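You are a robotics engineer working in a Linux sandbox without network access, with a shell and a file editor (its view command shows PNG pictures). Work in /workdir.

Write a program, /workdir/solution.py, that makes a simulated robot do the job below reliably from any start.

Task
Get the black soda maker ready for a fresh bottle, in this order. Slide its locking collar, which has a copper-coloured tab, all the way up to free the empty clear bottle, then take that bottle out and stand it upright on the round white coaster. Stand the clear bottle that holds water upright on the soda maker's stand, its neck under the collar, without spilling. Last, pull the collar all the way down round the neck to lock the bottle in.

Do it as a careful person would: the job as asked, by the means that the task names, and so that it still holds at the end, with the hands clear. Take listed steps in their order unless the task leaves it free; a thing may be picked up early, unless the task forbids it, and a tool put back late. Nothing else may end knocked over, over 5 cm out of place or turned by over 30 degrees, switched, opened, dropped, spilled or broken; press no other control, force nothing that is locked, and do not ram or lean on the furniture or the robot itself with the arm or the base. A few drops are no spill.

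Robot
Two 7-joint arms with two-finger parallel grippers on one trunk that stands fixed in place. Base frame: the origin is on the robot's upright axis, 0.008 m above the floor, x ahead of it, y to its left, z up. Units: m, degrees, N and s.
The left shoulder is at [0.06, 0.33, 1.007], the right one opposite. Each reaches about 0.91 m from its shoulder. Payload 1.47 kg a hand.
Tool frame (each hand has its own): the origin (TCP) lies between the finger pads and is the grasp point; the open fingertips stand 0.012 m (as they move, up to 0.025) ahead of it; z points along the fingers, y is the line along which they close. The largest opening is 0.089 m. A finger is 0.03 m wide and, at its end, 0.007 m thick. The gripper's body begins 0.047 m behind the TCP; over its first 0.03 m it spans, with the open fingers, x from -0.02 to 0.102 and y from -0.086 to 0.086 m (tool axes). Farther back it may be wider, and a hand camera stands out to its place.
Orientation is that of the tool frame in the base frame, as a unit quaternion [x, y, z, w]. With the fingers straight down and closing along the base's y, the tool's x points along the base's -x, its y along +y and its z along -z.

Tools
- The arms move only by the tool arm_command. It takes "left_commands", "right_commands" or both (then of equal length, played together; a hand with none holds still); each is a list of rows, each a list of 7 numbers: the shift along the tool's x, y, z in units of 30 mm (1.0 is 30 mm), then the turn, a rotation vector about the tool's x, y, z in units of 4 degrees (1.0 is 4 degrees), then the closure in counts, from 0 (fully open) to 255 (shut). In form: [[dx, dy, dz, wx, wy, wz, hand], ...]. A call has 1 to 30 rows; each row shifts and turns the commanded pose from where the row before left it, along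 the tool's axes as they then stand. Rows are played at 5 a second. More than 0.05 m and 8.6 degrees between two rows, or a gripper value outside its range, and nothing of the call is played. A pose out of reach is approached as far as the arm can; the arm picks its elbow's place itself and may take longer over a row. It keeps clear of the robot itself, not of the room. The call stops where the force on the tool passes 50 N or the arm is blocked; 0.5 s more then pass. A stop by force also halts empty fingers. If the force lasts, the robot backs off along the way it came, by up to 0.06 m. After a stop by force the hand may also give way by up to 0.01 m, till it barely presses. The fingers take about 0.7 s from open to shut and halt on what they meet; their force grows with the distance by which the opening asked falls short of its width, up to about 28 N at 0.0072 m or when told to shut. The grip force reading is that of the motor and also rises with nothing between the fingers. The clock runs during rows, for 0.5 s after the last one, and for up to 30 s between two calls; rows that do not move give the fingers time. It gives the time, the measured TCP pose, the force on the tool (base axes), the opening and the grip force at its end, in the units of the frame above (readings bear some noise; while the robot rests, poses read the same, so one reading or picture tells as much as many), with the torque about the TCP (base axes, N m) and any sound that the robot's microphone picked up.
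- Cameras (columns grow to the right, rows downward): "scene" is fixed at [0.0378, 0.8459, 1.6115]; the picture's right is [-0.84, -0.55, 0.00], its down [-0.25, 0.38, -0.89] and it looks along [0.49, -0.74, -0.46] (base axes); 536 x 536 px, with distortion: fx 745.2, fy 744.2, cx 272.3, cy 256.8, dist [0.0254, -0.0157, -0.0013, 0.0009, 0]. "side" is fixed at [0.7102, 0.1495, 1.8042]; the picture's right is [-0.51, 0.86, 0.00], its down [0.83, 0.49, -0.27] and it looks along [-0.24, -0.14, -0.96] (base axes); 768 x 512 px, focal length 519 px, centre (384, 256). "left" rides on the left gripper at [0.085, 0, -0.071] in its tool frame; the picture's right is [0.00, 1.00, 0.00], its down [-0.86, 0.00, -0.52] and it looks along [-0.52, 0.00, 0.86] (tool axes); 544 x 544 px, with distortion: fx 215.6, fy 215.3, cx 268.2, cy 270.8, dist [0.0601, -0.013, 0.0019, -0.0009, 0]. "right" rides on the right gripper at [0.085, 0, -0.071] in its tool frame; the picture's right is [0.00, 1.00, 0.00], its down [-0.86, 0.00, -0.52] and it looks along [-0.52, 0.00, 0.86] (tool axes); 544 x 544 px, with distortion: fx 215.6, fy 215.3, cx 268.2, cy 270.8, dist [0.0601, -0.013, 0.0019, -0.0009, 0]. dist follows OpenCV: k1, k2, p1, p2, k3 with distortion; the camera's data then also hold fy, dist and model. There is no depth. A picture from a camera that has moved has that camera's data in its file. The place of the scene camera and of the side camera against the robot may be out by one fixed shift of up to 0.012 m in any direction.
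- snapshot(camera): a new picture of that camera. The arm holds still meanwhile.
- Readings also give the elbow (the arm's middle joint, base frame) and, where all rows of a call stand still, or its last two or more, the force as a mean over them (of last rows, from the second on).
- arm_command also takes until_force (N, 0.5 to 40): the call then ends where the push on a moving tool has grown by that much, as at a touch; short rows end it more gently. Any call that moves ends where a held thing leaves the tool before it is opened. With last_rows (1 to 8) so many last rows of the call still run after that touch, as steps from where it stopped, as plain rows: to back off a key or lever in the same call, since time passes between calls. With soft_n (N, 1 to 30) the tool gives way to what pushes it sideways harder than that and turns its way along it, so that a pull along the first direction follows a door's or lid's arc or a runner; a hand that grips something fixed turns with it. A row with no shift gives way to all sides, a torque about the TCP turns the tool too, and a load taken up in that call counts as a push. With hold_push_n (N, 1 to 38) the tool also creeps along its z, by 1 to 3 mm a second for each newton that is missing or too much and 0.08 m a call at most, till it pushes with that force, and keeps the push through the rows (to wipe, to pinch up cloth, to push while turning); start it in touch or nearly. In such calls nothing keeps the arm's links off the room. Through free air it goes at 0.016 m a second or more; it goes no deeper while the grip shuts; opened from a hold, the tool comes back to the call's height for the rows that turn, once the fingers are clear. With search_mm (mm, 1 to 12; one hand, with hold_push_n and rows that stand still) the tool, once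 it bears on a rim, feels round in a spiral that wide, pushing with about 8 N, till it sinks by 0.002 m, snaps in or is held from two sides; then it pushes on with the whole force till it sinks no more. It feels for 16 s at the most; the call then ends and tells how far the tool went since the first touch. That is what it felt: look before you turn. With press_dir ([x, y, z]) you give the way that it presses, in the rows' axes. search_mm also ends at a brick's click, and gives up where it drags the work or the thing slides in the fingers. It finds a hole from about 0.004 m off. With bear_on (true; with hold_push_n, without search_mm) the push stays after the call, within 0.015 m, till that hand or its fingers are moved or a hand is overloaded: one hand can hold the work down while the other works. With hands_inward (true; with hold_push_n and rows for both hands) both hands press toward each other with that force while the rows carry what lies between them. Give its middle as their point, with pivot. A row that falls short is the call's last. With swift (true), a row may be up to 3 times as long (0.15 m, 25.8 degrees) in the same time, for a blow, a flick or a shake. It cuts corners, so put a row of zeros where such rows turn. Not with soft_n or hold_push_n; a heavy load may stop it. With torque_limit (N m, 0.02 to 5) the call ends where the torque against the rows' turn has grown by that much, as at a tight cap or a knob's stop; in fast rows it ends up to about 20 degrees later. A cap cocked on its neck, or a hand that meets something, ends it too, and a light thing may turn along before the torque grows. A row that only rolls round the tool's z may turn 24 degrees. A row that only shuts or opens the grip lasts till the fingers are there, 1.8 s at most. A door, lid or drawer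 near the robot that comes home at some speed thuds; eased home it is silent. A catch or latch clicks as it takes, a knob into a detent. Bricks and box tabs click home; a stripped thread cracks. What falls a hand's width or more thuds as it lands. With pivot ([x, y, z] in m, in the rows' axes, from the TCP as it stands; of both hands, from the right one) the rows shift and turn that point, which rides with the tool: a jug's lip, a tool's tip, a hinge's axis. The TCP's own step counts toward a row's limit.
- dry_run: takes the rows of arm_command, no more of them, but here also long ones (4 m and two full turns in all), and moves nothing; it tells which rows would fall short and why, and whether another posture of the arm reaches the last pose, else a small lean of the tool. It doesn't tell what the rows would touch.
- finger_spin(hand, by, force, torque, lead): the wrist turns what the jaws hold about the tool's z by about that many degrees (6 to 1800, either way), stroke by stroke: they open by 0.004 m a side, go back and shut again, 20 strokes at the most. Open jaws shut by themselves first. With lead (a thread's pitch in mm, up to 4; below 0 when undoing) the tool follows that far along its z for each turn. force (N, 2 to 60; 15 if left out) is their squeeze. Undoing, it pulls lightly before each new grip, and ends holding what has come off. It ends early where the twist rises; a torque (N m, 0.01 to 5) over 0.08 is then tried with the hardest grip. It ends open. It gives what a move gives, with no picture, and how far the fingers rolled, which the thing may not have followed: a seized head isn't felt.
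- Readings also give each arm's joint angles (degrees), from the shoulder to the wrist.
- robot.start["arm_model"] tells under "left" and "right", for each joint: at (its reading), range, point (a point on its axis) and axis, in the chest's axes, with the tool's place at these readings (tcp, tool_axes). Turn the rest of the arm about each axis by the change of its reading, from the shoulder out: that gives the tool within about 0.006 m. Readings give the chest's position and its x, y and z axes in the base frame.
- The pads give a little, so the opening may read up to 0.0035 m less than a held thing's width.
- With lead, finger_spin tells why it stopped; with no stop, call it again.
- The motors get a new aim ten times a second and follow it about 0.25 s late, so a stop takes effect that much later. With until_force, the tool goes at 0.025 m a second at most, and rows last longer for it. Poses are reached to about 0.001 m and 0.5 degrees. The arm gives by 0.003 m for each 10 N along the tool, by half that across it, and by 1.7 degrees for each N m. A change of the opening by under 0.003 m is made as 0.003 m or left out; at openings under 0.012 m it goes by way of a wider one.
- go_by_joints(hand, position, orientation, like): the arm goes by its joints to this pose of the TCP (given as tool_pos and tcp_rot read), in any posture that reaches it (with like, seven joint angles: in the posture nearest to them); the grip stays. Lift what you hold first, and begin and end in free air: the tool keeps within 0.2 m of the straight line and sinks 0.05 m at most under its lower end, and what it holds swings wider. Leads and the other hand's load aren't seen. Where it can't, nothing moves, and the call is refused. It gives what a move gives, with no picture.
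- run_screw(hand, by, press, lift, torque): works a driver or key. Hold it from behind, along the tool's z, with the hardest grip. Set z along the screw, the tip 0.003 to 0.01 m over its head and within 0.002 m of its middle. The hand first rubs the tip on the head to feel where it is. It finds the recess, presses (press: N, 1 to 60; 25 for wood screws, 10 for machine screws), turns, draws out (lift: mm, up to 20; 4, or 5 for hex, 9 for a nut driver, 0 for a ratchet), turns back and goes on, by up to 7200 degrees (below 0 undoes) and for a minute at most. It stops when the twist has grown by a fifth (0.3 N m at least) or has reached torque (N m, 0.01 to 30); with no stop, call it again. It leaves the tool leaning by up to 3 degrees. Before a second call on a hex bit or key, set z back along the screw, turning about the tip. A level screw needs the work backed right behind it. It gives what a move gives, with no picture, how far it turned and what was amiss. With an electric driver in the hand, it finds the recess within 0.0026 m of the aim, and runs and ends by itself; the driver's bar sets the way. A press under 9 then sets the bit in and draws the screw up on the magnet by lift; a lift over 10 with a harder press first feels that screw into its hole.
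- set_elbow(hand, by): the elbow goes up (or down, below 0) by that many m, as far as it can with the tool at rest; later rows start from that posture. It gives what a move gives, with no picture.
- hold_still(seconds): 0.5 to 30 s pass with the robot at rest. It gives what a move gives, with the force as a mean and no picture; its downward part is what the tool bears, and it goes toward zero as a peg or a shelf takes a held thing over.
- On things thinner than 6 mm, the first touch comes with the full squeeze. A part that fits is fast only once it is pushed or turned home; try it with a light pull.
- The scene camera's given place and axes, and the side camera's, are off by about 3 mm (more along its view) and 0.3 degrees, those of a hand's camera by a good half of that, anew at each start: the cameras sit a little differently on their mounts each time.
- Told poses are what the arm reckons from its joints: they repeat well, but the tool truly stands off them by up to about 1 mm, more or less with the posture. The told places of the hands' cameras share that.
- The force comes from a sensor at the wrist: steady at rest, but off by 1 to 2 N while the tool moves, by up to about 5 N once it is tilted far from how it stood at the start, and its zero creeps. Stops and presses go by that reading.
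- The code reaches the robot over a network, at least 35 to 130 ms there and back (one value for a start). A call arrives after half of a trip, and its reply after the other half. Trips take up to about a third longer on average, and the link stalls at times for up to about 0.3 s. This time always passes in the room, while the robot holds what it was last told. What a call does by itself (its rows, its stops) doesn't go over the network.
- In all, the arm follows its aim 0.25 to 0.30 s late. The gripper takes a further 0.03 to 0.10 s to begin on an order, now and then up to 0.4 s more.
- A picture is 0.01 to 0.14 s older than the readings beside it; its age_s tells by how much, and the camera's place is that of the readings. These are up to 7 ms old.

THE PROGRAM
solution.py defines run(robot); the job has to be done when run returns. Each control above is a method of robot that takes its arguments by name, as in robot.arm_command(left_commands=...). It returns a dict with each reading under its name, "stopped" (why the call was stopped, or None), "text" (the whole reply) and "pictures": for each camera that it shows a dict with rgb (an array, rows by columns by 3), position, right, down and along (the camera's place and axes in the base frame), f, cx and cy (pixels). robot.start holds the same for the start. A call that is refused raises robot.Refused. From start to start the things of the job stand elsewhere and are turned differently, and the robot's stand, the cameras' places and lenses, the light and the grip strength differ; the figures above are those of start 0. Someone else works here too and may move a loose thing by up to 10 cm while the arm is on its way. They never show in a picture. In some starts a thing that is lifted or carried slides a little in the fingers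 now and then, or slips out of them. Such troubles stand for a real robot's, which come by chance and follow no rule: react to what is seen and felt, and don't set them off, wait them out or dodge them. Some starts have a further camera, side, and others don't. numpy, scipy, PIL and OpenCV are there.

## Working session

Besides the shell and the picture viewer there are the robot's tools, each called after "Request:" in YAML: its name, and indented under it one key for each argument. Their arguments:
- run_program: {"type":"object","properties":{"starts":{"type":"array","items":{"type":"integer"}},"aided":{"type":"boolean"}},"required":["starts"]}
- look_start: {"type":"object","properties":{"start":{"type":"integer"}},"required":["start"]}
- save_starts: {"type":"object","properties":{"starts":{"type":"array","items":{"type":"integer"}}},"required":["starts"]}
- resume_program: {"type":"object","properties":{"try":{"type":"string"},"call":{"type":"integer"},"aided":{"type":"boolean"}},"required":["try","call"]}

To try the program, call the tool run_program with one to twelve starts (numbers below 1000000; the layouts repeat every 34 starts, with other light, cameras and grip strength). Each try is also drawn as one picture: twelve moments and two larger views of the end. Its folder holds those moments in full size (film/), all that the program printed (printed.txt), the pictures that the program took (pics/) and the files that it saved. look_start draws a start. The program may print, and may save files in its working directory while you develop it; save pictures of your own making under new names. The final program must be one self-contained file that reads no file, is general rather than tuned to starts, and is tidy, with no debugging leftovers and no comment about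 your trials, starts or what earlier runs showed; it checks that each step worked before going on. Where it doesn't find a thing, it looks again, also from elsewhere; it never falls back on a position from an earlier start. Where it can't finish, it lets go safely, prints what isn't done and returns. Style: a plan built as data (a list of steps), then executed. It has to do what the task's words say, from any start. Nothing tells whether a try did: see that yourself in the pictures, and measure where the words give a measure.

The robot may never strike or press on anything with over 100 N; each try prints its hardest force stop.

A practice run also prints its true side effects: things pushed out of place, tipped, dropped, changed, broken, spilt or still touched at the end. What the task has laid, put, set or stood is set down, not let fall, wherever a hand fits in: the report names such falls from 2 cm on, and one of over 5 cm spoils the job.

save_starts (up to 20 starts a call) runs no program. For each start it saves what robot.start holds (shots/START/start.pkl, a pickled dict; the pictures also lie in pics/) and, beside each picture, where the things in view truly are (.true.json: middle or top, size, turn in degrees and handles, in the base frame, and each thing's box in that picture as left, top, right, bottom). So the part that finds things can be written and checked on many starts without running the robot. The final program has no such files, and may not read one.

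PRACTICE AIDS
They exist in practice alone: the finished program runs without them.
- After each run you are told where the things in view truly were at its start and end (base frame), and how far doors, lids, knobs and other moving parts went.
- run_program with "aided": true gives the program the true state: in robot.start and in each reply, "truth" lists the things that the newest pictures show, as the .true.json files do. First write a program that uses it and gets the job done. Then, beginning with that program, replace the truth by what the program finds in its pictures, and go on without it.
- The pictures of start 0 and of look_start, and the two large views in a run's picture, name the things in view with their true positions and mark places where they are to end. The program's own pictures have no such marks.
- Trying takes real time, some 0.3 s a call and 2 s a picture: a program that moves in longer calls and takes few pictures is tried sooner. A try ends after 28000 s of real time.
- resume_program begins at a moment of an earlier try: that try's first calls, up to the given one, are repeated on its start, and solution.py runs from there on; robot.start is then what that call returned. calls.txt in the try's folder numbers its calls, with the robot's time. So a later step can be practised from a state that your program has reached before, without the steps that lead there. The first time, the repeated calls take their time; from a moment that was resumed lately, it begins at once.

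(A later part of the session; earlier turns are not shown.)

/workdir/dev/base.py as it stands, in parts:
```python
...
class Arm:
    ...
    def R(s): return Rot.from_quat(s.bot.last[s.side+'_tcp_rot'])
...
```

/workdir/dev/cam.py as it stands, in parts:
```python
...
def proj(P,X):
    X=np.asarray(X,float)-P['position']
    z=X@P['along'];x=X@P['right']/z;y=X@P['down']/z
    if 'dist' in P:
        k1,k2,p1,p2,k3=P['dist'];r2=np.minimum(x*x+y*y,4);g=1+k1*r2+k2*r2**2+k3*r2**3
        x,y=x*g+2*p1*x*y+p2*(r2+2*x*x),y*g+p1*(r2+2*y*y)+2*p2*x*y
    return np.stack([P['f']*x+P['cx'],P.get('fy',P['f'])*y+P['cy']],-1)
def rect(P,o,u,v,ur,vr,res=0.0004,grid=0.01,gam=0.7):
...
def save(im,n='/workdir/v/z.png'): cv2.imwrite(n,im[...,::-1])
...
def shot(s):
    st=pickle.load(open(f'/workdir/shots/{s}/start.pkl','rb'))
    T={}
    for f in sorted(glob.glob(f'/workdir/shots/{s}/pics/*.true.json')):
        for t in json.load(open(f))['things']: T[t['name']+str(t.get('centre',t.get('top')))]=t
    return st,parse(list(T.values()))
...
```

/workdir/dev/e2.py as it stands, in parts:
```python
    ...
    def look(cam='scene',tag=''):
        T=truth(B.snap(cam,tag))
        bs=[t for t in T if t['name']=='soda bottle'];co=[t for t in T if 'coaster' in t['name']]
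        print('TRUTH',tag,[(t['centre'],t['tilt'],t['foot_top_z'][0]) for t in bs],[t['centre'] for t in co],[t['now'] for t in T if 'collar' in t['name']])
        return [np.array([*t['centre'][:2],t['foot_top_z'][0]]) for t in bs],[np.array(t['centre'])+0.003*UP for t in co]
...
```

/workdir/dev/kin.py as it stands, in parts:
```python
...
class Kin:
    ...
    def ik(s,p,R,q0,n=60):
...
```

View /workdir/v/m.png

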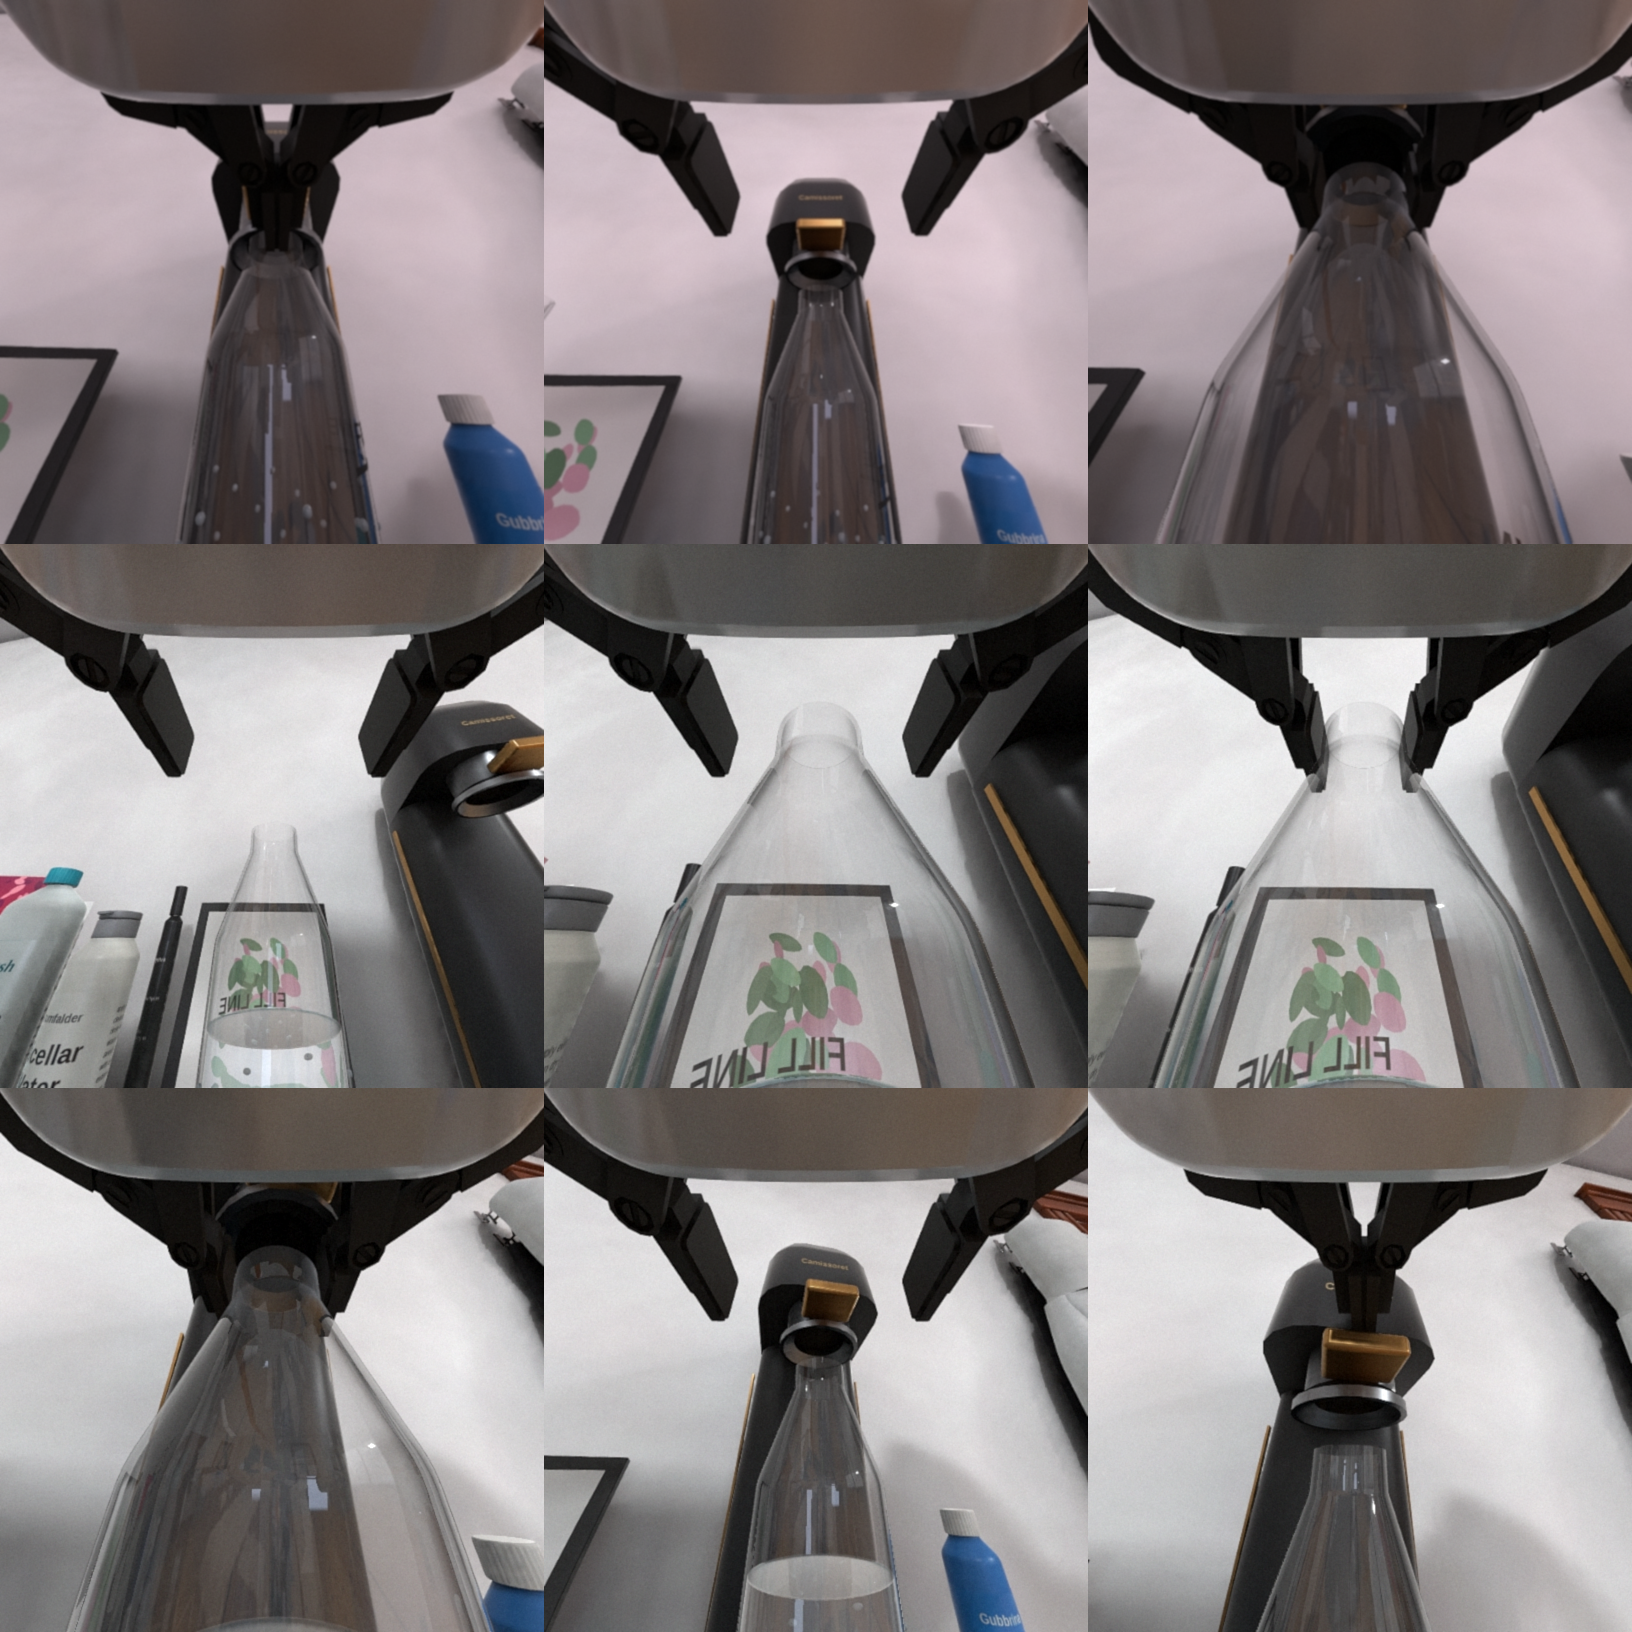

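```bash
cd /workdir/dev; python3 -c "
from cam import *
from scipy.spatial.transform import Rotation as Rot
import os
best=[]
for s in os.listdir('../shots'):
    st,T=shot(s)
    for c in('scene','side'):
      if c not in st['pictures']:continue
      P=st['pictures'][c]
      for h in('left','right'):
        p=np.array(st[h+'_tool_pos']);R=Rot.from_quat(st[h+'_tcp_rot']).as_matrix()
        uv=proj(P,p+np.array([[0,0,0.02],[0.13,0,-0.07],[0,0,-0.2]])@R.T)
        if (uv>0).all() and (uv<512).all():
            d=p+R@[0,0,-.07]-P['position'];d/=np.linalg.norm(d);best.append((abs(d@R[:,1]),abs(d@R[:,0]),s,c,h))
ims=[]
for k,n in((0,2),(1,1)):
  for b in sorted(best,key=lambda b:-b[k])[:n]:
    print(b);st,T=shot(b[2]);h=b[4];p=np.array(st[h+'_tool_pos']);R=Rot.from_quat(st[h+'_tcp_rot']).as_matrix()
    ims.append(rect(st['pictures'][b[3]],p,R[:,k],-R[:,2],(-.09,.15),(-.04,.3),res=0.0006))
P=pickle.load(open('../runs/004_start0/pics.pkl','rb'))
for i in(17,):
    r=P[i]['read'];h='left';p=np.array(r[h+'_tool_pos']);R=Rot.from_quat(r[h+'_tcp_rot']).as_matrix()
    ims.append(rect(P[i],p+0.015*R[:,0],R[:,1],-R[:,2],(-.1,.1),(-.04,.3),res=0.0006))
save(np.hstack(ims))
"
```

```text
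(np.float64(0.9311977175696059), np.float64(0.04833915936430669), '23', 'scene', 'right')
(np.float64(0.8445934928589526), np.float64(0.2904659729896962), '24', 'scene', 'right')
(np.float64(0.6888813538546422), np.float64(0.5470197549570379), '28', 'scene', 'right')
```

View /workdir/v/z.png

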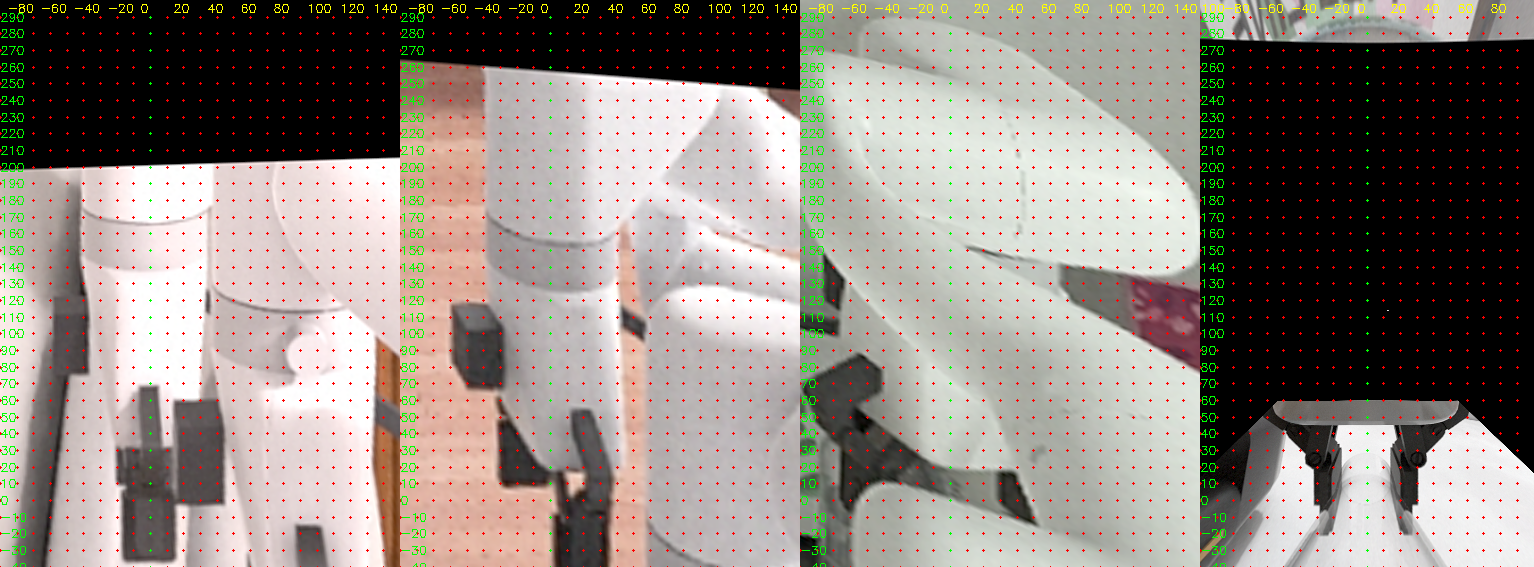

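```bash
cd /workdir && df -h . | tail -1; mkdir -p src && cat > src/a_head.py <<'E'
"""Swap the bottle in a soda maker: collar up, empty bottle onto the coaster, water bottle in, collar down.

Things are found by fitting their outlines to the edges in the pictures. The hands work level, camera
underneath: shut fingers push the collar's tab, and the bottles are carried low, by their necks.
Units are m, degrees and N.
"""
from collections import namedtuple
from itertools import combinations, product

import cv2
import numpy as np
from scipy.spatial.transform import Rotation

UP = np.array([0.0, 0.0, 1.0])

# A bottle, measured from the middle of its foot.
BODY_RADIUS, NECK_RADIUS = 0.0405, 0.020
CUP_TOP, BODY_TOP, NECK_FOOT, BOTTLE_TOP = 0.022, 0.160, 0.225, 0.245

# The soda maker, measured from the middle of its stand: x into the machine, y to the left, z up.
STAND_HEIGHT = 0.020
TAB_FRONT, TAB_HALF_WIDTH, TAB_BOTTOM, TAB_TOP = -0.060, 0.018, 0.240, 0.252
COLLAR_TRAVEL = 0.036
MACHINE_BOXES = [((-0.035, -0.063, 0.303), (0.160, 0.063, 0.415)),      # head
                 ((0.055, -0.063, -0.020), (0.160, 0.063, 0.303))]      # column

COASTER_RADIUS, COASTER_HEIGHT = 0.048, 0.006


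class Setback(Exception):
    """A step did not go as meant; it may be tried again after a fresh look."""


def heading(yaw):
    """Level unit vector(s) for yaw angle(s)."""
    angle = np.radians(yaw)
    return np.stack([np.cos(angle), np.sin(angle), np.zeros_like(angle)], -1)


def wrapped(angle):
    return (angle + 180.0) % 360.0 - 180.0


def level_distance(a, b):
    return np.linalg.norm((np.asarray(a) - b)[..., :2], axis=-1)


class Machine:
    """Where the soda maker is: the middle of its stand's top, and the yaw at which one faces it."""

    def __init__(self, stand, yaw):
        self.stand, self.yaw = np.array(stand, float), float(yaw)
        self.axes = np.array([heading(self.yaw), heading(self.yaw + 90.0), UP])
        self.table = self.stand[2] - STAND_HEIGHT

    def to_base(self, points):
        return self.stand + np.asarray(points) @ self.axes

    def to_local(self, points):
        return (np.asarray(points) - self.stand) @ self.axes.T


E
cat > src/c_plan.py <<'E'
# ---------------------------------------------------------------- choosing a hand and its way

SHOULDERS = {"left": np.array([0.06, 0.33, 1.007]), "right": np.array([0.06, -0.33, 1.007])}
WRIST_BACK = 0.247          # from the TCP back to the wrist
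FINGER_HALF_WIDTH = 0.015
GRIP_HEIGHT = NECK_FOOT + FINGER_HALF_WIDTH
GRIP_AHEAD = 0.007          # a neck sits this far ahead of the TCP, which keeps the camera off the bottle
PUSH_AHEAD = 0.018          # the part of the shut fingers that bears on the tab

# Balls (x, y, z, radius in the tool frame) that cover the open hand, its camera and the wrist.
HAND_BALLS = np.array(
    [(0, side * y, z, r) for side in (-1, 1) for y, z, r in
     [(0.043, 0, 0.012), (0.055, -0.03, 0.018), (0.07, -0.06, 0.02), (0.025, -0.08, 0.036), (0.02, -0.12, 0.04)]]
    + [(0, 0, z, 0.05) for z in (-0.17, -0.21, -0.25)]
    + [(-0.035, 0, -0.105, 0.03), (0.045, 0, -0.075, 0.025), (0.08, 0, -0.075, 0.026)])

# A hand's pose: the TCP, the fingers' yaw and their pitch below the level. The camera is underneath.
Pose = namedtuple("Pose", "position yaw pitch", defaults=[0.0])

# An arm and the side to which its wrist is bent (1: away from the other arm, -1: toward it). The wrist's
# joint limits lie between the two, so a job keeps to one stance.
Stance = namedtuple("Stance", "side bend")
STANCES = [Stance(side, bend) for bend in (1, -1) for side in SHOULDERS]


def orientation(pose):
    return Rotation.from_euler("ZY", [pose.yaw, 90.0 + pose.pitch], degrees=True)


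def rest_pose(stance):
    """Where a hand waits and overlooks the work."""
    mirror = np.sign(SHOULDERS[stance.side][1])
    x, y, yaw = (0.36, 0.22, 0.0) if stance.bend > 0 else (0.40, 0.30, -30.0)
    return Pose(np.array([x, mirror * y, 1.16]), mirror * yaw, 50.0)


def rest_joints(stance):
    """Roughly the joint angles of the rest pose with the elbow on top."""
    if stance.bend > 0:
        return [38.0, -50.0, 0.0, 140.0, -35.0, 55.0, -115.0]
    return [-14.0, -45.0, 0.0, 140.0, 35.0, 55.0, 115.0]


def pose_at(point, yaw, back, up=0.0, pitch=0.0):
    return Pose(point - back * heading(yaw) + up * UP, yaw, pitch)


def look_pose(neck, yaw):
    """From here the camera sees a whole bottle, and the hand is higher than the bottles."""
    return pose_at(neck, yaw, 0.16, 0.075, 40.0)


def near_pose(neck, yaw, up=0.0):
    return pose_at(neck, yaw, 0.10, up)


def between(a, b, count):
    """Poses from a to b."""
    return [Pose(*(p + (q - p) * t for p, q in zip(a, b))) for t in np.linspace(0.0, 1.0, count)]


def hand_balls(pose):
    """Centres of HAND_BALLS, and the wrist, for one pose or an array of poses."""
    pitch = np.radians(pose.pitch)
    along = heading(pose.yaw) * np.cos(pitch) - UP * np.sin(pitch)
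    across = heading(pose.yaw + 90.0)
    axes = np.stack([np.cross(across, along), across, along], -2)
    return pose.position[..., None, :] + HAND_BALLS[:, :3] @ axes, pose.position - WRIST_BACK * along


def shortfall(gap, wanted):
    """A cost that is 0 from the wanted gap on and 100 at touch."""
    return 100.0 * np.clip(1.0 - gap / wanted, 0.0, None) ** 2


class Room:
    """What a working hand has to keep clear of, and the cost of poses among these things."""

    COST_LIMIT = 100.0

    def __init__(self, machine, bottles, resting):
        self.machine, self.bottles, self.resting = machine, bottles, resting
        self.yaws = machine.yaw + np.arange(-65.0, 66.0, 5.0)

    def machine_gap(self, points):
        local = self.machine.to_local(points)
        return np.min([np.linalg.norm(local - np.clip(local, low, high), axis=-1) for low, high in MACHINE_BOXES], 0)

    def pose_cost(self, stance, pose):
        balls, wrist = hand_balls(pose)
        radii = HAND_BALLS[:, 3]
        cost = shortfall((self.machine_gap(balls) - radii).min(-1), 0.008)
        for foot in self.bottles:
            height = balls[..., 2] - foot[2]
            beside = level_distance(balls, foot) - np.interp(height, [BODY_TOP, NECK_FOOT], [BODY_RADIUS, NECK_RADIUS])
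            gap = np.hypot(np.maximum(beside, 0.0), np.maximum(height - BOTTLE_TOP, 0.0)) - radii
            cost = cost + shortfall(gap.min(-1), 0.03)
        other = next(s for s in self.resting if s.side != stance.side)
        other_balls = hand_balls(rest_pose(other))[0]
        gap = np.linalg.norm(balls[..., None, :] - other_balls, axis=-1) - radii - radii[:, None]
        cost = cost + shortfall(gap.min((-1, -2)) - 0.03, 0.08)
        arm = wrist - SHOULDERS[stance.side]
        bend = wrapped(pose.yaw - np.degrees(np.arctan2(arm[..., 1], arm[..., 0])))
        bend = bend * stance.bend * np.sign(SHOULDERS[stance.side][1])
        cost = cost + shortfall(bend - 12.0, 22.0) + shortfall(120.0 - bend, 35.0)
        return (cost + shortfall(0.67 - np.linalg.norm(arm, axis=-1), 0.09)
                + shortfall(level_distance(arm, 0.0) - 0.13, 0.07))

    def way_cost(self, stance, poses):
        """The cost of the worst place on straight moves through the poses."""
        return np.max([self.pose_cost(stance, pose) for a, b in zip(poses, poses[1:]) for pose in between(a, b, 5)], 0)

    def visit_cost(self, stance, neck, inner, slant):
        """For each yaw, the cost of coming from the look pose to the inner poses; square to the shelf is best."""
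        poses = [look_pose(neck, self.yaws), near_pose(neck, self.yaws)] + inner
        change = 0.0 if stance in self.resting else 1.0
        return self.way_cost(stance, poses) + ((self.yaws - self.machine.yaw) / slant) ** 2 + change

    def tab_ways(self, low, high):
        """(stance, yaw) for pushing between two points at the tab, best first."""
        ways = []
        for stance in STANCES:
            inner = [pose_at(point, self.yaws, PUSH_AHEAD) for point in (low, high)]
            cost = self.visit_cost(stance, self.machine.stand + GRIP_HEIGHT * UP, inner, 15.0)
            ways.append((cost.min(), stance, self.yaws[cost.argmin()]))
        return [way[1:] for way in sorted(ways) if way[0] < self.COST_LIMIT]

    def routes(self, start, goal):
        """(cost, via point) for carrying a bottle by its neck from start to goal, best first."""
        side = np.cross(UP, goal - start) / max(level_distance(goal, start), 1e-6)
        routes = []
        for part, offset in product((0.3, 0.5, 0.7), np.arange(-0.09, 0.1, 0.03)):
            via = start + part * (goal - start) + offset * side
            points = np.vstack([np.linspace(start, via, 12), np.linspace(via, goal, 12)])
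            cost = (offset / 0.03) ** 2 + abs(part - 0.5)
            gaps = [(self.machine_gap(points - 0.15 * UP) - BODY_RADIUS, 0.012)]
            gaps += [(level_distance(points, foot) - 2 * BODY_RADIUS, 0.03) for foot in self.bottles]
            for gap, wanted in gaps:
                cost += shortfall(gap.min(), np.clip(min(gap[0], gap[-1]), 0.002, wanted))
            if part == 0.5 or abs(offset) > 0.01:
                routes.append((cost, via))
        return sorted(routes, key=lambda route: route[0])[:4]

    def carry_ways(self, start, goal, held=None):
        """(stance, yaw at the start, via pose, yaw at the goal) between two places of a neck, best first.

        held is the (stance, yaw) of a hand that has the bottle already.
        """
        ways = []
        for stance in [held[0]] if held else STANCES:
            firsts = np.array([held[1]]) if held else self.yaws
            first, last = np.meshgrid(firsts, self.yaws, indexing="ij")
            ends = self.visit_cost(stance, goal, [pose_at(goal, self.yaws, GRIP_AHEAD)], 25.0)[None, :]
            if not held:
                ends = ends + self.visit_cost(stance, start, [pose_at(start, self.yaws, GRIP_AHEAD)], 20.0)[:, None]
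            options = []
            for route_cost, via in self.routes(start, goal):
                legs = level_distance(via, start) + 1e-6, level_distance(via, goal) + 1e-6
                middle = first + (last - first) * legs[0] / sum(legs)
                poses = [pose_at(point, yaw, GRIP_AHEAD) for point, yaw in ((start, first), (via, middle), (goal, last))]
                cost = ends + route_cost + self.way_cost(stance, poses) + ((last - first) / 45.0) ** 2
                best = np.unravel_index(cost.argmin(), cost.shape)
                options.append((cost[best], stance, first[best], Pose(via, middle[best]), last[best]))
            ways.append(min(options, key=lambda way: way[0]))
        return [way[1:] for way in sorted(ways, key=lambda way: way[0]) if way[0] < self.COST_LIMIT]


E
cat > dev/plantest.py <<'E'
import sys,time
exec(open('/workdir/src/a_head.py').read());exec(open('/workdir/src/c_plan.py').read())
from cam import shot
from kin import Kin
np.set_printoptions(precision=0,suppress=True,linewidth=200)
K={s:Kin(s) for s in SHOULDERS}
def sim(stance,poses):
    k=K[stance.side];p=rest_pose(stance);q,e=k.ik(p.position,orientation(p).as_matrix(),rest_joints(stance))
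    Q=[];em=0
    for a,b in zip([p]+poses,poses):
        for x in between(a,b,8):
            q,e=k.ik(x.position,orientation(x).as_matrix(),q);Q.append(q);em=max(e,em)
    Q=np.array(Q)
    return '%s%+d J4<%d J5<%d J6>%d J7<%d%s'%(stance.side[0],stance.bend,Q[:,3].max(),abs(Q[:,4]).max(),Q[:,5].min(),abs(Q[:,6]).max(),' ERR' if em>1e-3 else '')
for st in STANCES:
    p=rest_pose(st);print(st,K[st.side].ik(p.position,orientation(p).as_matrix(),rest_joints(st))[0])
for s,turn in [(s,0) for s in (0,2,3,6,7,9,10,14,16,17,18,23,24,29)]+[(s,-44) for s in (0,2,3,10,14,16,24,29)]:
    _,T=shot(s);M=Machine(T['S'],T['yaw']);b=T['b'];co=T['co']
    if turn:
        M2=Machine([0.69,-0.1,M.stand[2]],turn);b=M2.to_base(M.to_local(b));co=M2.to_base(M.to_local(co));M=M2
    rest=STANCES[:2];G=GRIP_HEIGHT*UP;out=[];t=time.time()
    lo,hi=M.to_base([-.05,0,.218]),M.to_base([-.05,0,.31])
    for obst,a,g in(([b],M.stand,co),([co],b,M.stand)):
        R=Room(M,obst,rest)
        w=R.tab_ways(lo,hi)
        out.append('tab %d %s'%(w[0][1]-M.yaw,sim(w[0][0],[look_pose(M.stand+G,w[0][1]),near_pose(M.stand+G,w[0][1]),pose_at(lo,w[0][1],.018)])) if w else 'NONE')
        w=R.carry_ways(a+G,g+G)
        if not w: out.append('NONE');continue
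        stc,y0,via,y1=w[0]
        out.append('%d>%d %s'%(y0-M.yaw,y1-M.yaw,sim(stc,[look_pose(a+G,y0),near_pose(a+G,y0),pose_at(a+G,y0,.007),via,pose_at(g+G,y1,.007),near_pose(g+G,y1),look_pose(g+G,y1)])))
    print(s,turn,' | '.join(out))
E
cd dev && time python3 plantest.py
```

```text
/dev/vda        252G  1.7G   80G   3% /
Stance(side='left', bend=1) [  44.  -58.   -5.  143.  -32.   66. -134.]
Stance(side='right', bend=1) [  44.  -58.   -5.  143.  -32.   66. -134.]
Stance(side='left', bend=-1) [-17. -52.   4. 140.  33.  64. 129.]
Stance(side='right', bend=-1) [-17. -52.   4. 140.  33.  64. 129.]
0 0 tab 0 r+1 J4<142 J5<138 J6>26 J7<134 | -5>-10 r+1 J4<153 J5<136 J6>34 J7<134 | tab -10 l+1 J4<142 J5<139 J6>21 J7<134 | -40>-55 l-1 J4<140 J5<136 J6>32 J7<129
2 0 tab -10 r+1 J4<142 J5<134 J6>31 J7<134 | -10>-20 r+1 J4<161 J5<142 J6>31 J7<134 | tab -10 r+1 J4<142 J5<134 J6>31 J7<134 | -45>-60 l-1 J4<157 J5<140 J6>32 J7<129
3 0 tab 0 l+1 J4<142 J5<132 J6>33 J7<134 | 50>40 r-1 J4<157 J5<138 J6>23 J7<129 | tab 0 l+1 J4<142 J5<132 J6>33 J7<134 | 15>5 l+1 J4<159 J5<138 J6>32 J7<134
6 0 tab 0 r+1 J4<142 J5<136 J6>29 J7<134 | 0>-15 r+1 J4<168 J5<138 J6>29 J7<134 | tab 0 r+1 J4<142 J5<136 J6>29 J7<134 | -45>-55 l-1 J4<140 J5<135 J6>32 J7<129
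7 0 tab -10 l-1 J4<139 J5<133 J6>22 J7<129 | -15>-15 l-1 J4<149 J5<137 J6>30 J7<129 | tab -20 l-1 J4<139 J5<115 J6>37 J7<129 | -5>-20 l-1 J4<139 J5<119 J6>40 J7<129
9 0 tab 5 r+1 J4<142 J5<138 J6>26 J7<134 | 0>0 r+1 J4<168 J5<144 J6>30 J7<134 | tab 5 r+1 J4<142 J5<138 J6>26 J7<134 | 5>-5 l+1 J4<165 J5<144 J6>18 J7<134
10 0 tab 0 r+1 J4<142 J5<139 J6>25 J7<134 | -5>0 r+1 J4<152 J5<140 J6>33 J7<134 | NONE | -35>-50 l-1 J4<139 J5<138 J6>23 J7<129
14 0 tab 0 r+1 J4<142 J5<132 J6>33 J7<134 | 0>0 r+1 J4<167 J5<135 J6>33 J7<134 | tab -15 r+1 J4<142 J5<113 J6>51 J7<134 | -35>-55 l-1 J4<165 J5<142 J6>27 J7<129
16 0 tab 0 r+1 J4<142 J5<130 J6>35 J7<134 | 0>0 r+1 J4<154 J5<132 J6>35 J7<134 | NONE | -40>-50 l-1 J4<139 J5<136 J6>30 J7<129
17 0 tab 0 r+1 J4<142 J5<136 J6>29 J7<134 | 0>0 r+1 J4<156 J5<140 J6>29 J7<134 | tab -25 r+1 J4<142 J5<104 J6>54 J7<134 | -45>-50 l-1 J4<139 J5<131 J6>24 J7<129
18 0 tab 0 r+1 J4<142 J5<135 J6>30 J7<134 | 0>-5 r+1 J4<167 J5<137 J6>30 J7<134 | tab -5 r+1 J4<142 J5<127 J6>38 J7<134 | -40>-55 l-1 J4<161 J5<142 J6>28 J7<129
23 0 tab -15 l-1 J4<139 J5<136 J6>30 J7<129 | -15>-25 l-1 J4<152 J5<140 J6>30 J7<129 | tab -15 l-1 J4<139 J5<136 J6>30 J7<129 | 0>-15 l-1 J4<139 J5<135 J6>28 J7<129
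24 0 tab -5 r+1 J4<142 J5<136 J6>29 J7<134 | -5>-5 r+1 J4<149 J5<137 J6>29 J7<134 | NONE | NONE
29 0 tab 0 r+1 J4<142 J5<135 J6>30 J7<134 | 0>0 r+1 J4<154 J5<141 J6>30 J7<134 | tab -15 r+1 J4<142 J5<115 J6>49 J7<134 | -30>-55 l-1 J4<153 J5<140 J6>28 J7<129
0 -44 tab -15 l-1 J4<139 J5<131 J6>29 J7<129 | -15>-25 l-1 J4<146 J5<134 J6>29 J7<129 | tab -15 l-1 J4<139 J5<131 J6>29 J7<129 | 0>-15 l-1 J4<139 J5<128 J6>29 J7<129
2 -44 tab -15 l-1 J4<139 J5<131 J6>29 J7<129 | -15>-25 l-1 J4<155 J5<143 J6>29 J7<129 | tab -15 l-1 J4<139 J5<131 J6>29 J7<129 | 0>-15 l-1 J4<139 J5<130 J6>30 J7<129
3 -44 tab -15 l-1 J4<139 J5<131 J6>29 J7<129 | -15>-25 l-1 J4<156 J5<144 J6>29 J7<129 | tab -15 l-1 J4<139 J5<131 J6>29 J7<129 | 0>-15 l-1 J4<139 J5<129 J6>30 J7<129
10 -44 tab -15 l-1 J4<139 J5<131 J6>29 J7<129 | -15>-15 l-1 J4<147 J5<138 J6>29 J7<129 | NONE | 5>-35 l-1 J4<139 J5<125 J6>25 J7<129
14 -44 tab -15 l-1 J4<139 J5<130 J6>30 J7<129 | -15>-15 l-1 J4<158 J5<143 J6>30 J7<129 | tab -20 l-1 J4<139 J5<122 J6>37 J7<129 | -5>-20 l-1 J4<139 J5<124 J6>39 J7<129
16 -44 tab -15 l-1 J4<139 J5<130 J6>30 J7<129 | -15>-15 l-1 J4<151 J5<140 J6>30 J7<129 | NONE | -5>-30 l-1 J4<139 J5<127 J6>31 J7<129
24 -44 tab -15 l-1 J4<139 J5<131 J6>30 J7<129 | -15>-15 l-1 J4<139 J5<134 J6>30 J7<129 | NONE | NONE
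29 -44 tab -15 l-1 J4<139 J5<131 J6>29 J7<129 | -15>-20 l-1 J4<142 J5<136 J6>29 J7<129 | tab -20 l-1 J4<139 J5<123 J6>36 J7<129 | 0>-30 l-1 J4<139 J5<119 J6>43 J7<129
real	1m11.978s
user	0m59.029s
sys	0m12.504s
```

```bash
cd /workdir && python3 - <<'E'
s=open('src/c_plan.py').read()
a=s.index("# Balls (x, y, z");b=s.index("# A hand's pose")
s=s[:a]+'''WIDE, AJAR, SHUT = 0.089, 0.064, 0.0        # openings: for looking, for passing a neck, for pushing and gripping

'''+s[b:]
a=s.index("def hand_balls");b=s.index("    def routes")
s=s[:a]+'''def hand_balls(pose, opening):
    """Centres and radii of balls that cover the hand, for one pose or an array of them. The wrist comes last."""
    fingers = [(opening / 2 + 0.002, 0.0, 0.008), (opening / 2 + 0.01, -0.025, 0.012), (0.04 + opening / 3, -0.045, 0.012)]
    body = [(0.025, -0.08, 0.033), (0.015, -0.12, 0.04)]
    camera_and_plug = [(0.08, 0, -0.075, 0.026), (0.045, 0, -0.075, 0.025), (-0.035, 0, -0.105, 0.03)]
    balls = np.array([(0, side * y, z, radius) for side in (-1, 1) for y, z, radius in fingers + body]
                     + camera_and_plug + [(0, 0, z, 0.05) for z in (-0.17, -0.21, -WRIST_BACK)])
    pitch = np.radians(pose.pitch)
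    along = heading(pose.yaw) * np.cos(pitch) - UP * np.sin(pitch)
    across = heading(pose.yaw + 90.0)
    axes = np.stack([np.cross(across, along), across, along], -2)
    return pose.position[..., None, :] + balls[:, :3] @ axes, balls[:, 3]


def shortfall(gap, wanted):
    """A cost that is 0 from the wanted gap on and 100 at touch."""
    return 100.0 * np.clip(1.0 - gap / wanted, 0.0, None) ** 3


class Room:
    """What a working hand has to keep clear of, and the cost of poses among these things."""

    COST_LIMIT = 100.0

    def __init__(self, machine, bottles, stances):
        self.machine, self.bottles, self.stances = machine, bottles, stances
        self.yaws = machine.yaw + np.arange(-70.0, 71.0, 5.0)

    def machine_gap(self, points):
        local = self.machine.to_local(points)
        return np.min([np.linalg.norm(local - np.clip(local, low, high), axis=-1) for low, high in MACHINE_BOXES], 0)

    def pose_cost(self, stance, pose, opening):
        balls, radii = hand_balls(pose, opening)
        cost = shortfall((self.machine_gap(balls) - radii).min(-1), 0.012)
        for foot in self.bottles:
            height = balls[..., 2] - foot[2]
            beside = level_distance(balls, foot) - np.interp(height, [BODY_TOP, NECK_FOOT], [BODY_RADIUS, NECK_RADIUS])
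            gap = np.hypot(np.maximum(beside, 0.0), np.maximum(height - BOTTLE_TOP, 0.0)) - radii
            cost = cost + shortfall(gap.min(-1), 0.035)
        resting = rest_pose(next(other for other in self.stances if other.side != stance.side))
        spine = np.linspace(resting.position, hand_balls(resting, WIDE)[0][-1], 4)
        gap = np.min([np.linalg.norm(balls - point, axis=-1) - radii for point in spine], axis=(0, -1))
        cost = cost + shortfall(gap - 0.08, 0.07)
        arm = balls[..., -1, :] - SHOULDERS[stance.side]
        bend = wrapped(pose.yaw - np.degrees(np.arctan2(arm[..., 1], arm[..., 0])))
        bend = bend * stance.bend * np.sign(SHOULDERS[stance.side][1])
        cost = cost + shortfall(bend - 7.0, 24.0) + shortfall(120.0 - bend, 40.0)
        return (cost + shortfall(0.68 - np.linalg.norm(arm, axis=-1), 0.10)
                + shortfall(level_distance(arm, 0.0) - 0.12, 0.08))

    def way_cost(self, stance, poses, opening):
        """The cost of the worst place on straight moves through the poses."""
        return np.max([self.pose_cost(stance, pose, opening)
                       for a, b in zip(poses, poses[1:]) for pose in between(a, b, 6)], 0)

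    def visit_cost(self, stance, poses, opening, slant):
        """The cost of going through the poses at each yaw. Square to the machine and the present stance are best."""
        change = 0.0 if stance in self.stances else 2.0
        return self.way_cost(stance, poses, opening) + ((self.yaws - self.machine.yaw) / slant) ** 2 + change

    def tab_ways(self, start, end):
        """(stance, yaw) for pushing the tab from one point to another, best first."""
        ways = []
        for stance in STANCES:
            cost = self.visit_cost(stance, tab_visit(self.machine, start, end, self.yaws), SHUT, 15.0)
            ways.append((cost.min(), stance, self.yaws[cost.argmin()]))
        return [way[1:] for way in sorted(ways) if way[0] < self.COST_LIMIT]

'''+s[b:]
a=s.index("def near_pose");b=s.index("def between")
s=s[:a]+'''def neck_visit(neck, yaw):
    """The poses by which a hand comes to a bottle's neck: looking, near, around it."""
    return [look_pose(neck, yaw), pose_at(neck, yaw, 0.09, 0.005), pose_at(neck, yaw, GRIP_AHEAD)]


def tab_visit(machine, start, end, yaw):
    """The poses of a push at the tab: looking, near, at the push's start, at its end, drawn back."""
    return [look_pose(machine.stand + GRIP_HEIGHT * UP, yaw), pose_at(start, yaw, 0.065), pose_at(start, yaw, PUSH_AHEAD),
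            pose_at(end, yaw, PUSH_AHEAD), pose_at(end, yaw, 0.065)]


'''+s[b:]
s=s.replace("self.visit_cost(stance, goal, [pose_at(goal, self.yaws, GRIP_AHEAD)], 25.0)","self.visit_cost(stance, neck_visit(goal, self.yaws), AJAR, 25.0)")
s=s.replace("self.visit_cost(stance, start, [pose_at(start, self.yaws, GRIP_AHEAD)], 20.0)","self.visit_cost(stance, neck_visit(start, self.yaws), AJAR, 15.0)")
s=s.replace("self.way_cost(stance, poses) + ((last","self.way_cost(stance, poses, 2 * NECK_RADIUS) + ((last")
s=s.replace("\n\nWIDE,","\nWIDE,")
open('src/c_plan.py','w').write(s)
t=open('dev/plantest.py').read()
a=t.index("    lo,hi=");
t=t[:a]+'''    for obst,a,g,h in(([b],M.stand,co,(.218,.262)),([co],b,M.stand,(.31,.266))):
        lo,hi=[M.to_base([-.053,0,z]) for z in h]
        R=Room(M,obst,rest)
        w=R.tab_ways(lo,hi)
        out.append('tab %d %s'%(w[0][1]-M.yaw,sim(w[0][0],tab_visit(M,lo,hi,w[0][1]))) if w else 'NONE')
        w=R.carry_ways(a+G,g+G)
        if not w: out.append('NONE');continue
        stc,y0,via,y1=w[0]
        out.append('%d>%d %s'%(y0-M.yaw,y1-M.yaw,sim(stc,neck_visit(a+G,y0)+[via]+neck_visit(g+G,y1)[::-1])))
    print(s,turn,' | '.join(out))
'''
t=t.replace("(0,2,3,10,14,16,24,29)","(0,10,16,24)").replace("J4<%d J5<%d J6>%d J7<%d","%d %d %d %d")
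open('dev/plantest.py','w').write(t)
E
cd dev && time python3 plantest.py | tail -18
```

```text
0 0 tab 0 r+1 142 138 26 134 | 0>-5 r+1 154 144 25 134 | tab 0 r+1 142 136 27 134 | 5>-5 l+1 143 144 24 134
2 0 tab -5 r+1 142 142 23 134 | -5>-20 r+1 159 142 23 134 | tab -5 r+1 142 139 24 134 | 0>-15 l+1 157 143 23 134
3 0 tab 0 l+1 142 132 33 134 | 5>0 r+1 157 146 25 134 | tab 0 l+1 142 130 34 134 | 10>0 l+1 160 147 24 134
6 0 tab 0 r+1 142 136 29 134 | 0>-10 r+1 170 138 29 134 | tab 0 r+1 142 133 30 134 | 0>-10 l+1 143 144 23 134
7 0 tab -10 l-1 139 133 23 129 | -10>-10 l-1 149 146 21 129 | tab -10 l-1 139 131 24 129 | 0>-15 l-1 139 127 32 129
9 0 tab 0 l+1 142 130 33 134 | 0>0 r+1 166 144 30 134 | tab 0 l+1 142 128 34 134 | 5>0 l+1 164 143 18 134
10 0 tab 0 r+1 142 139 25 134 | 0>0 r+1 150 141 25 134 | tab -20 r+1 142 110 50 134 | -30>-50 l-1 140 143 23 129
14 0 tab 0 r+1 142 132 33 134 | 0>0 r+1 165 135 33 134 | tab -5 r+1 142 122 42 134 | 0>-5 l+1 165 148 9 134
16 0 tab 0 r+1 142 130 35 134 | 0>0 r+1 153 132 35 134 | tab -45 l-1 139 143 20 129 | -35>-45 l-1 140 144 21 129
17 0 tab 0 r+1 142 136 29 134 | 0>0 r+1 154 140 29 134 | tab -15 r+1 142 113 49 134 | 10>-20 r+1 142 134 30 134
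18 0 tab 0 r+1 142 134 31 134 | 0>-5 r+1 165 137 30 134 | tab 0 r+1 142 132 32 134 | 0>-10 l+1 158 147 17 134
23 0 tab -10 l-1 140 145 22 129 | 30>15 l+1 151 145 18 134 | tab -10 l-1 140 143 24 129 | 0>-15 l-1 139 135 28 129
24 0 tab 0 r+1 142 144 21 134 | -5>0 r+1 150 143 26 134 | tab -55 l-1 139 138 19 129 | -30>-65 l-1 144 148 20 129
29 0 tab 0 r+1 142 135 30 134 | 0>0 r+1 153 141 30 134 | tab -5 l+1 142 131 29 134 | -25>-50 l-1 154 148 19 129
0 -44 tab -10 l-1 139 140 22 129 | 30>20 l+1 146 144 24 134 | tab -10 l-1 139 138 23 129 | 0>-10 l-1 139 138 21 129
10 -44 tab -10 l-1 139 140 22 129 | -10>-10 l-1 148 147 21 129 | tab -25 l-1 139 113 45 129 | 10>-30 l-1 139 135 15 129
16 -44 tab -10 l-1 139 140 22 129 | 25>35 r+1 142 116 52 134 | tab -20 l-1 139 120 38 129 | -5>-25 l-1 139 127 31 129
24 -44 tab -10 l-1 139 140 22 129 | -10>-10 l-1 140 142 22 129 | tab -35 l-1 139 100 52 129 | NONE
real	0m32.019s
user	0m30.914s
sys	0m0.268s
```

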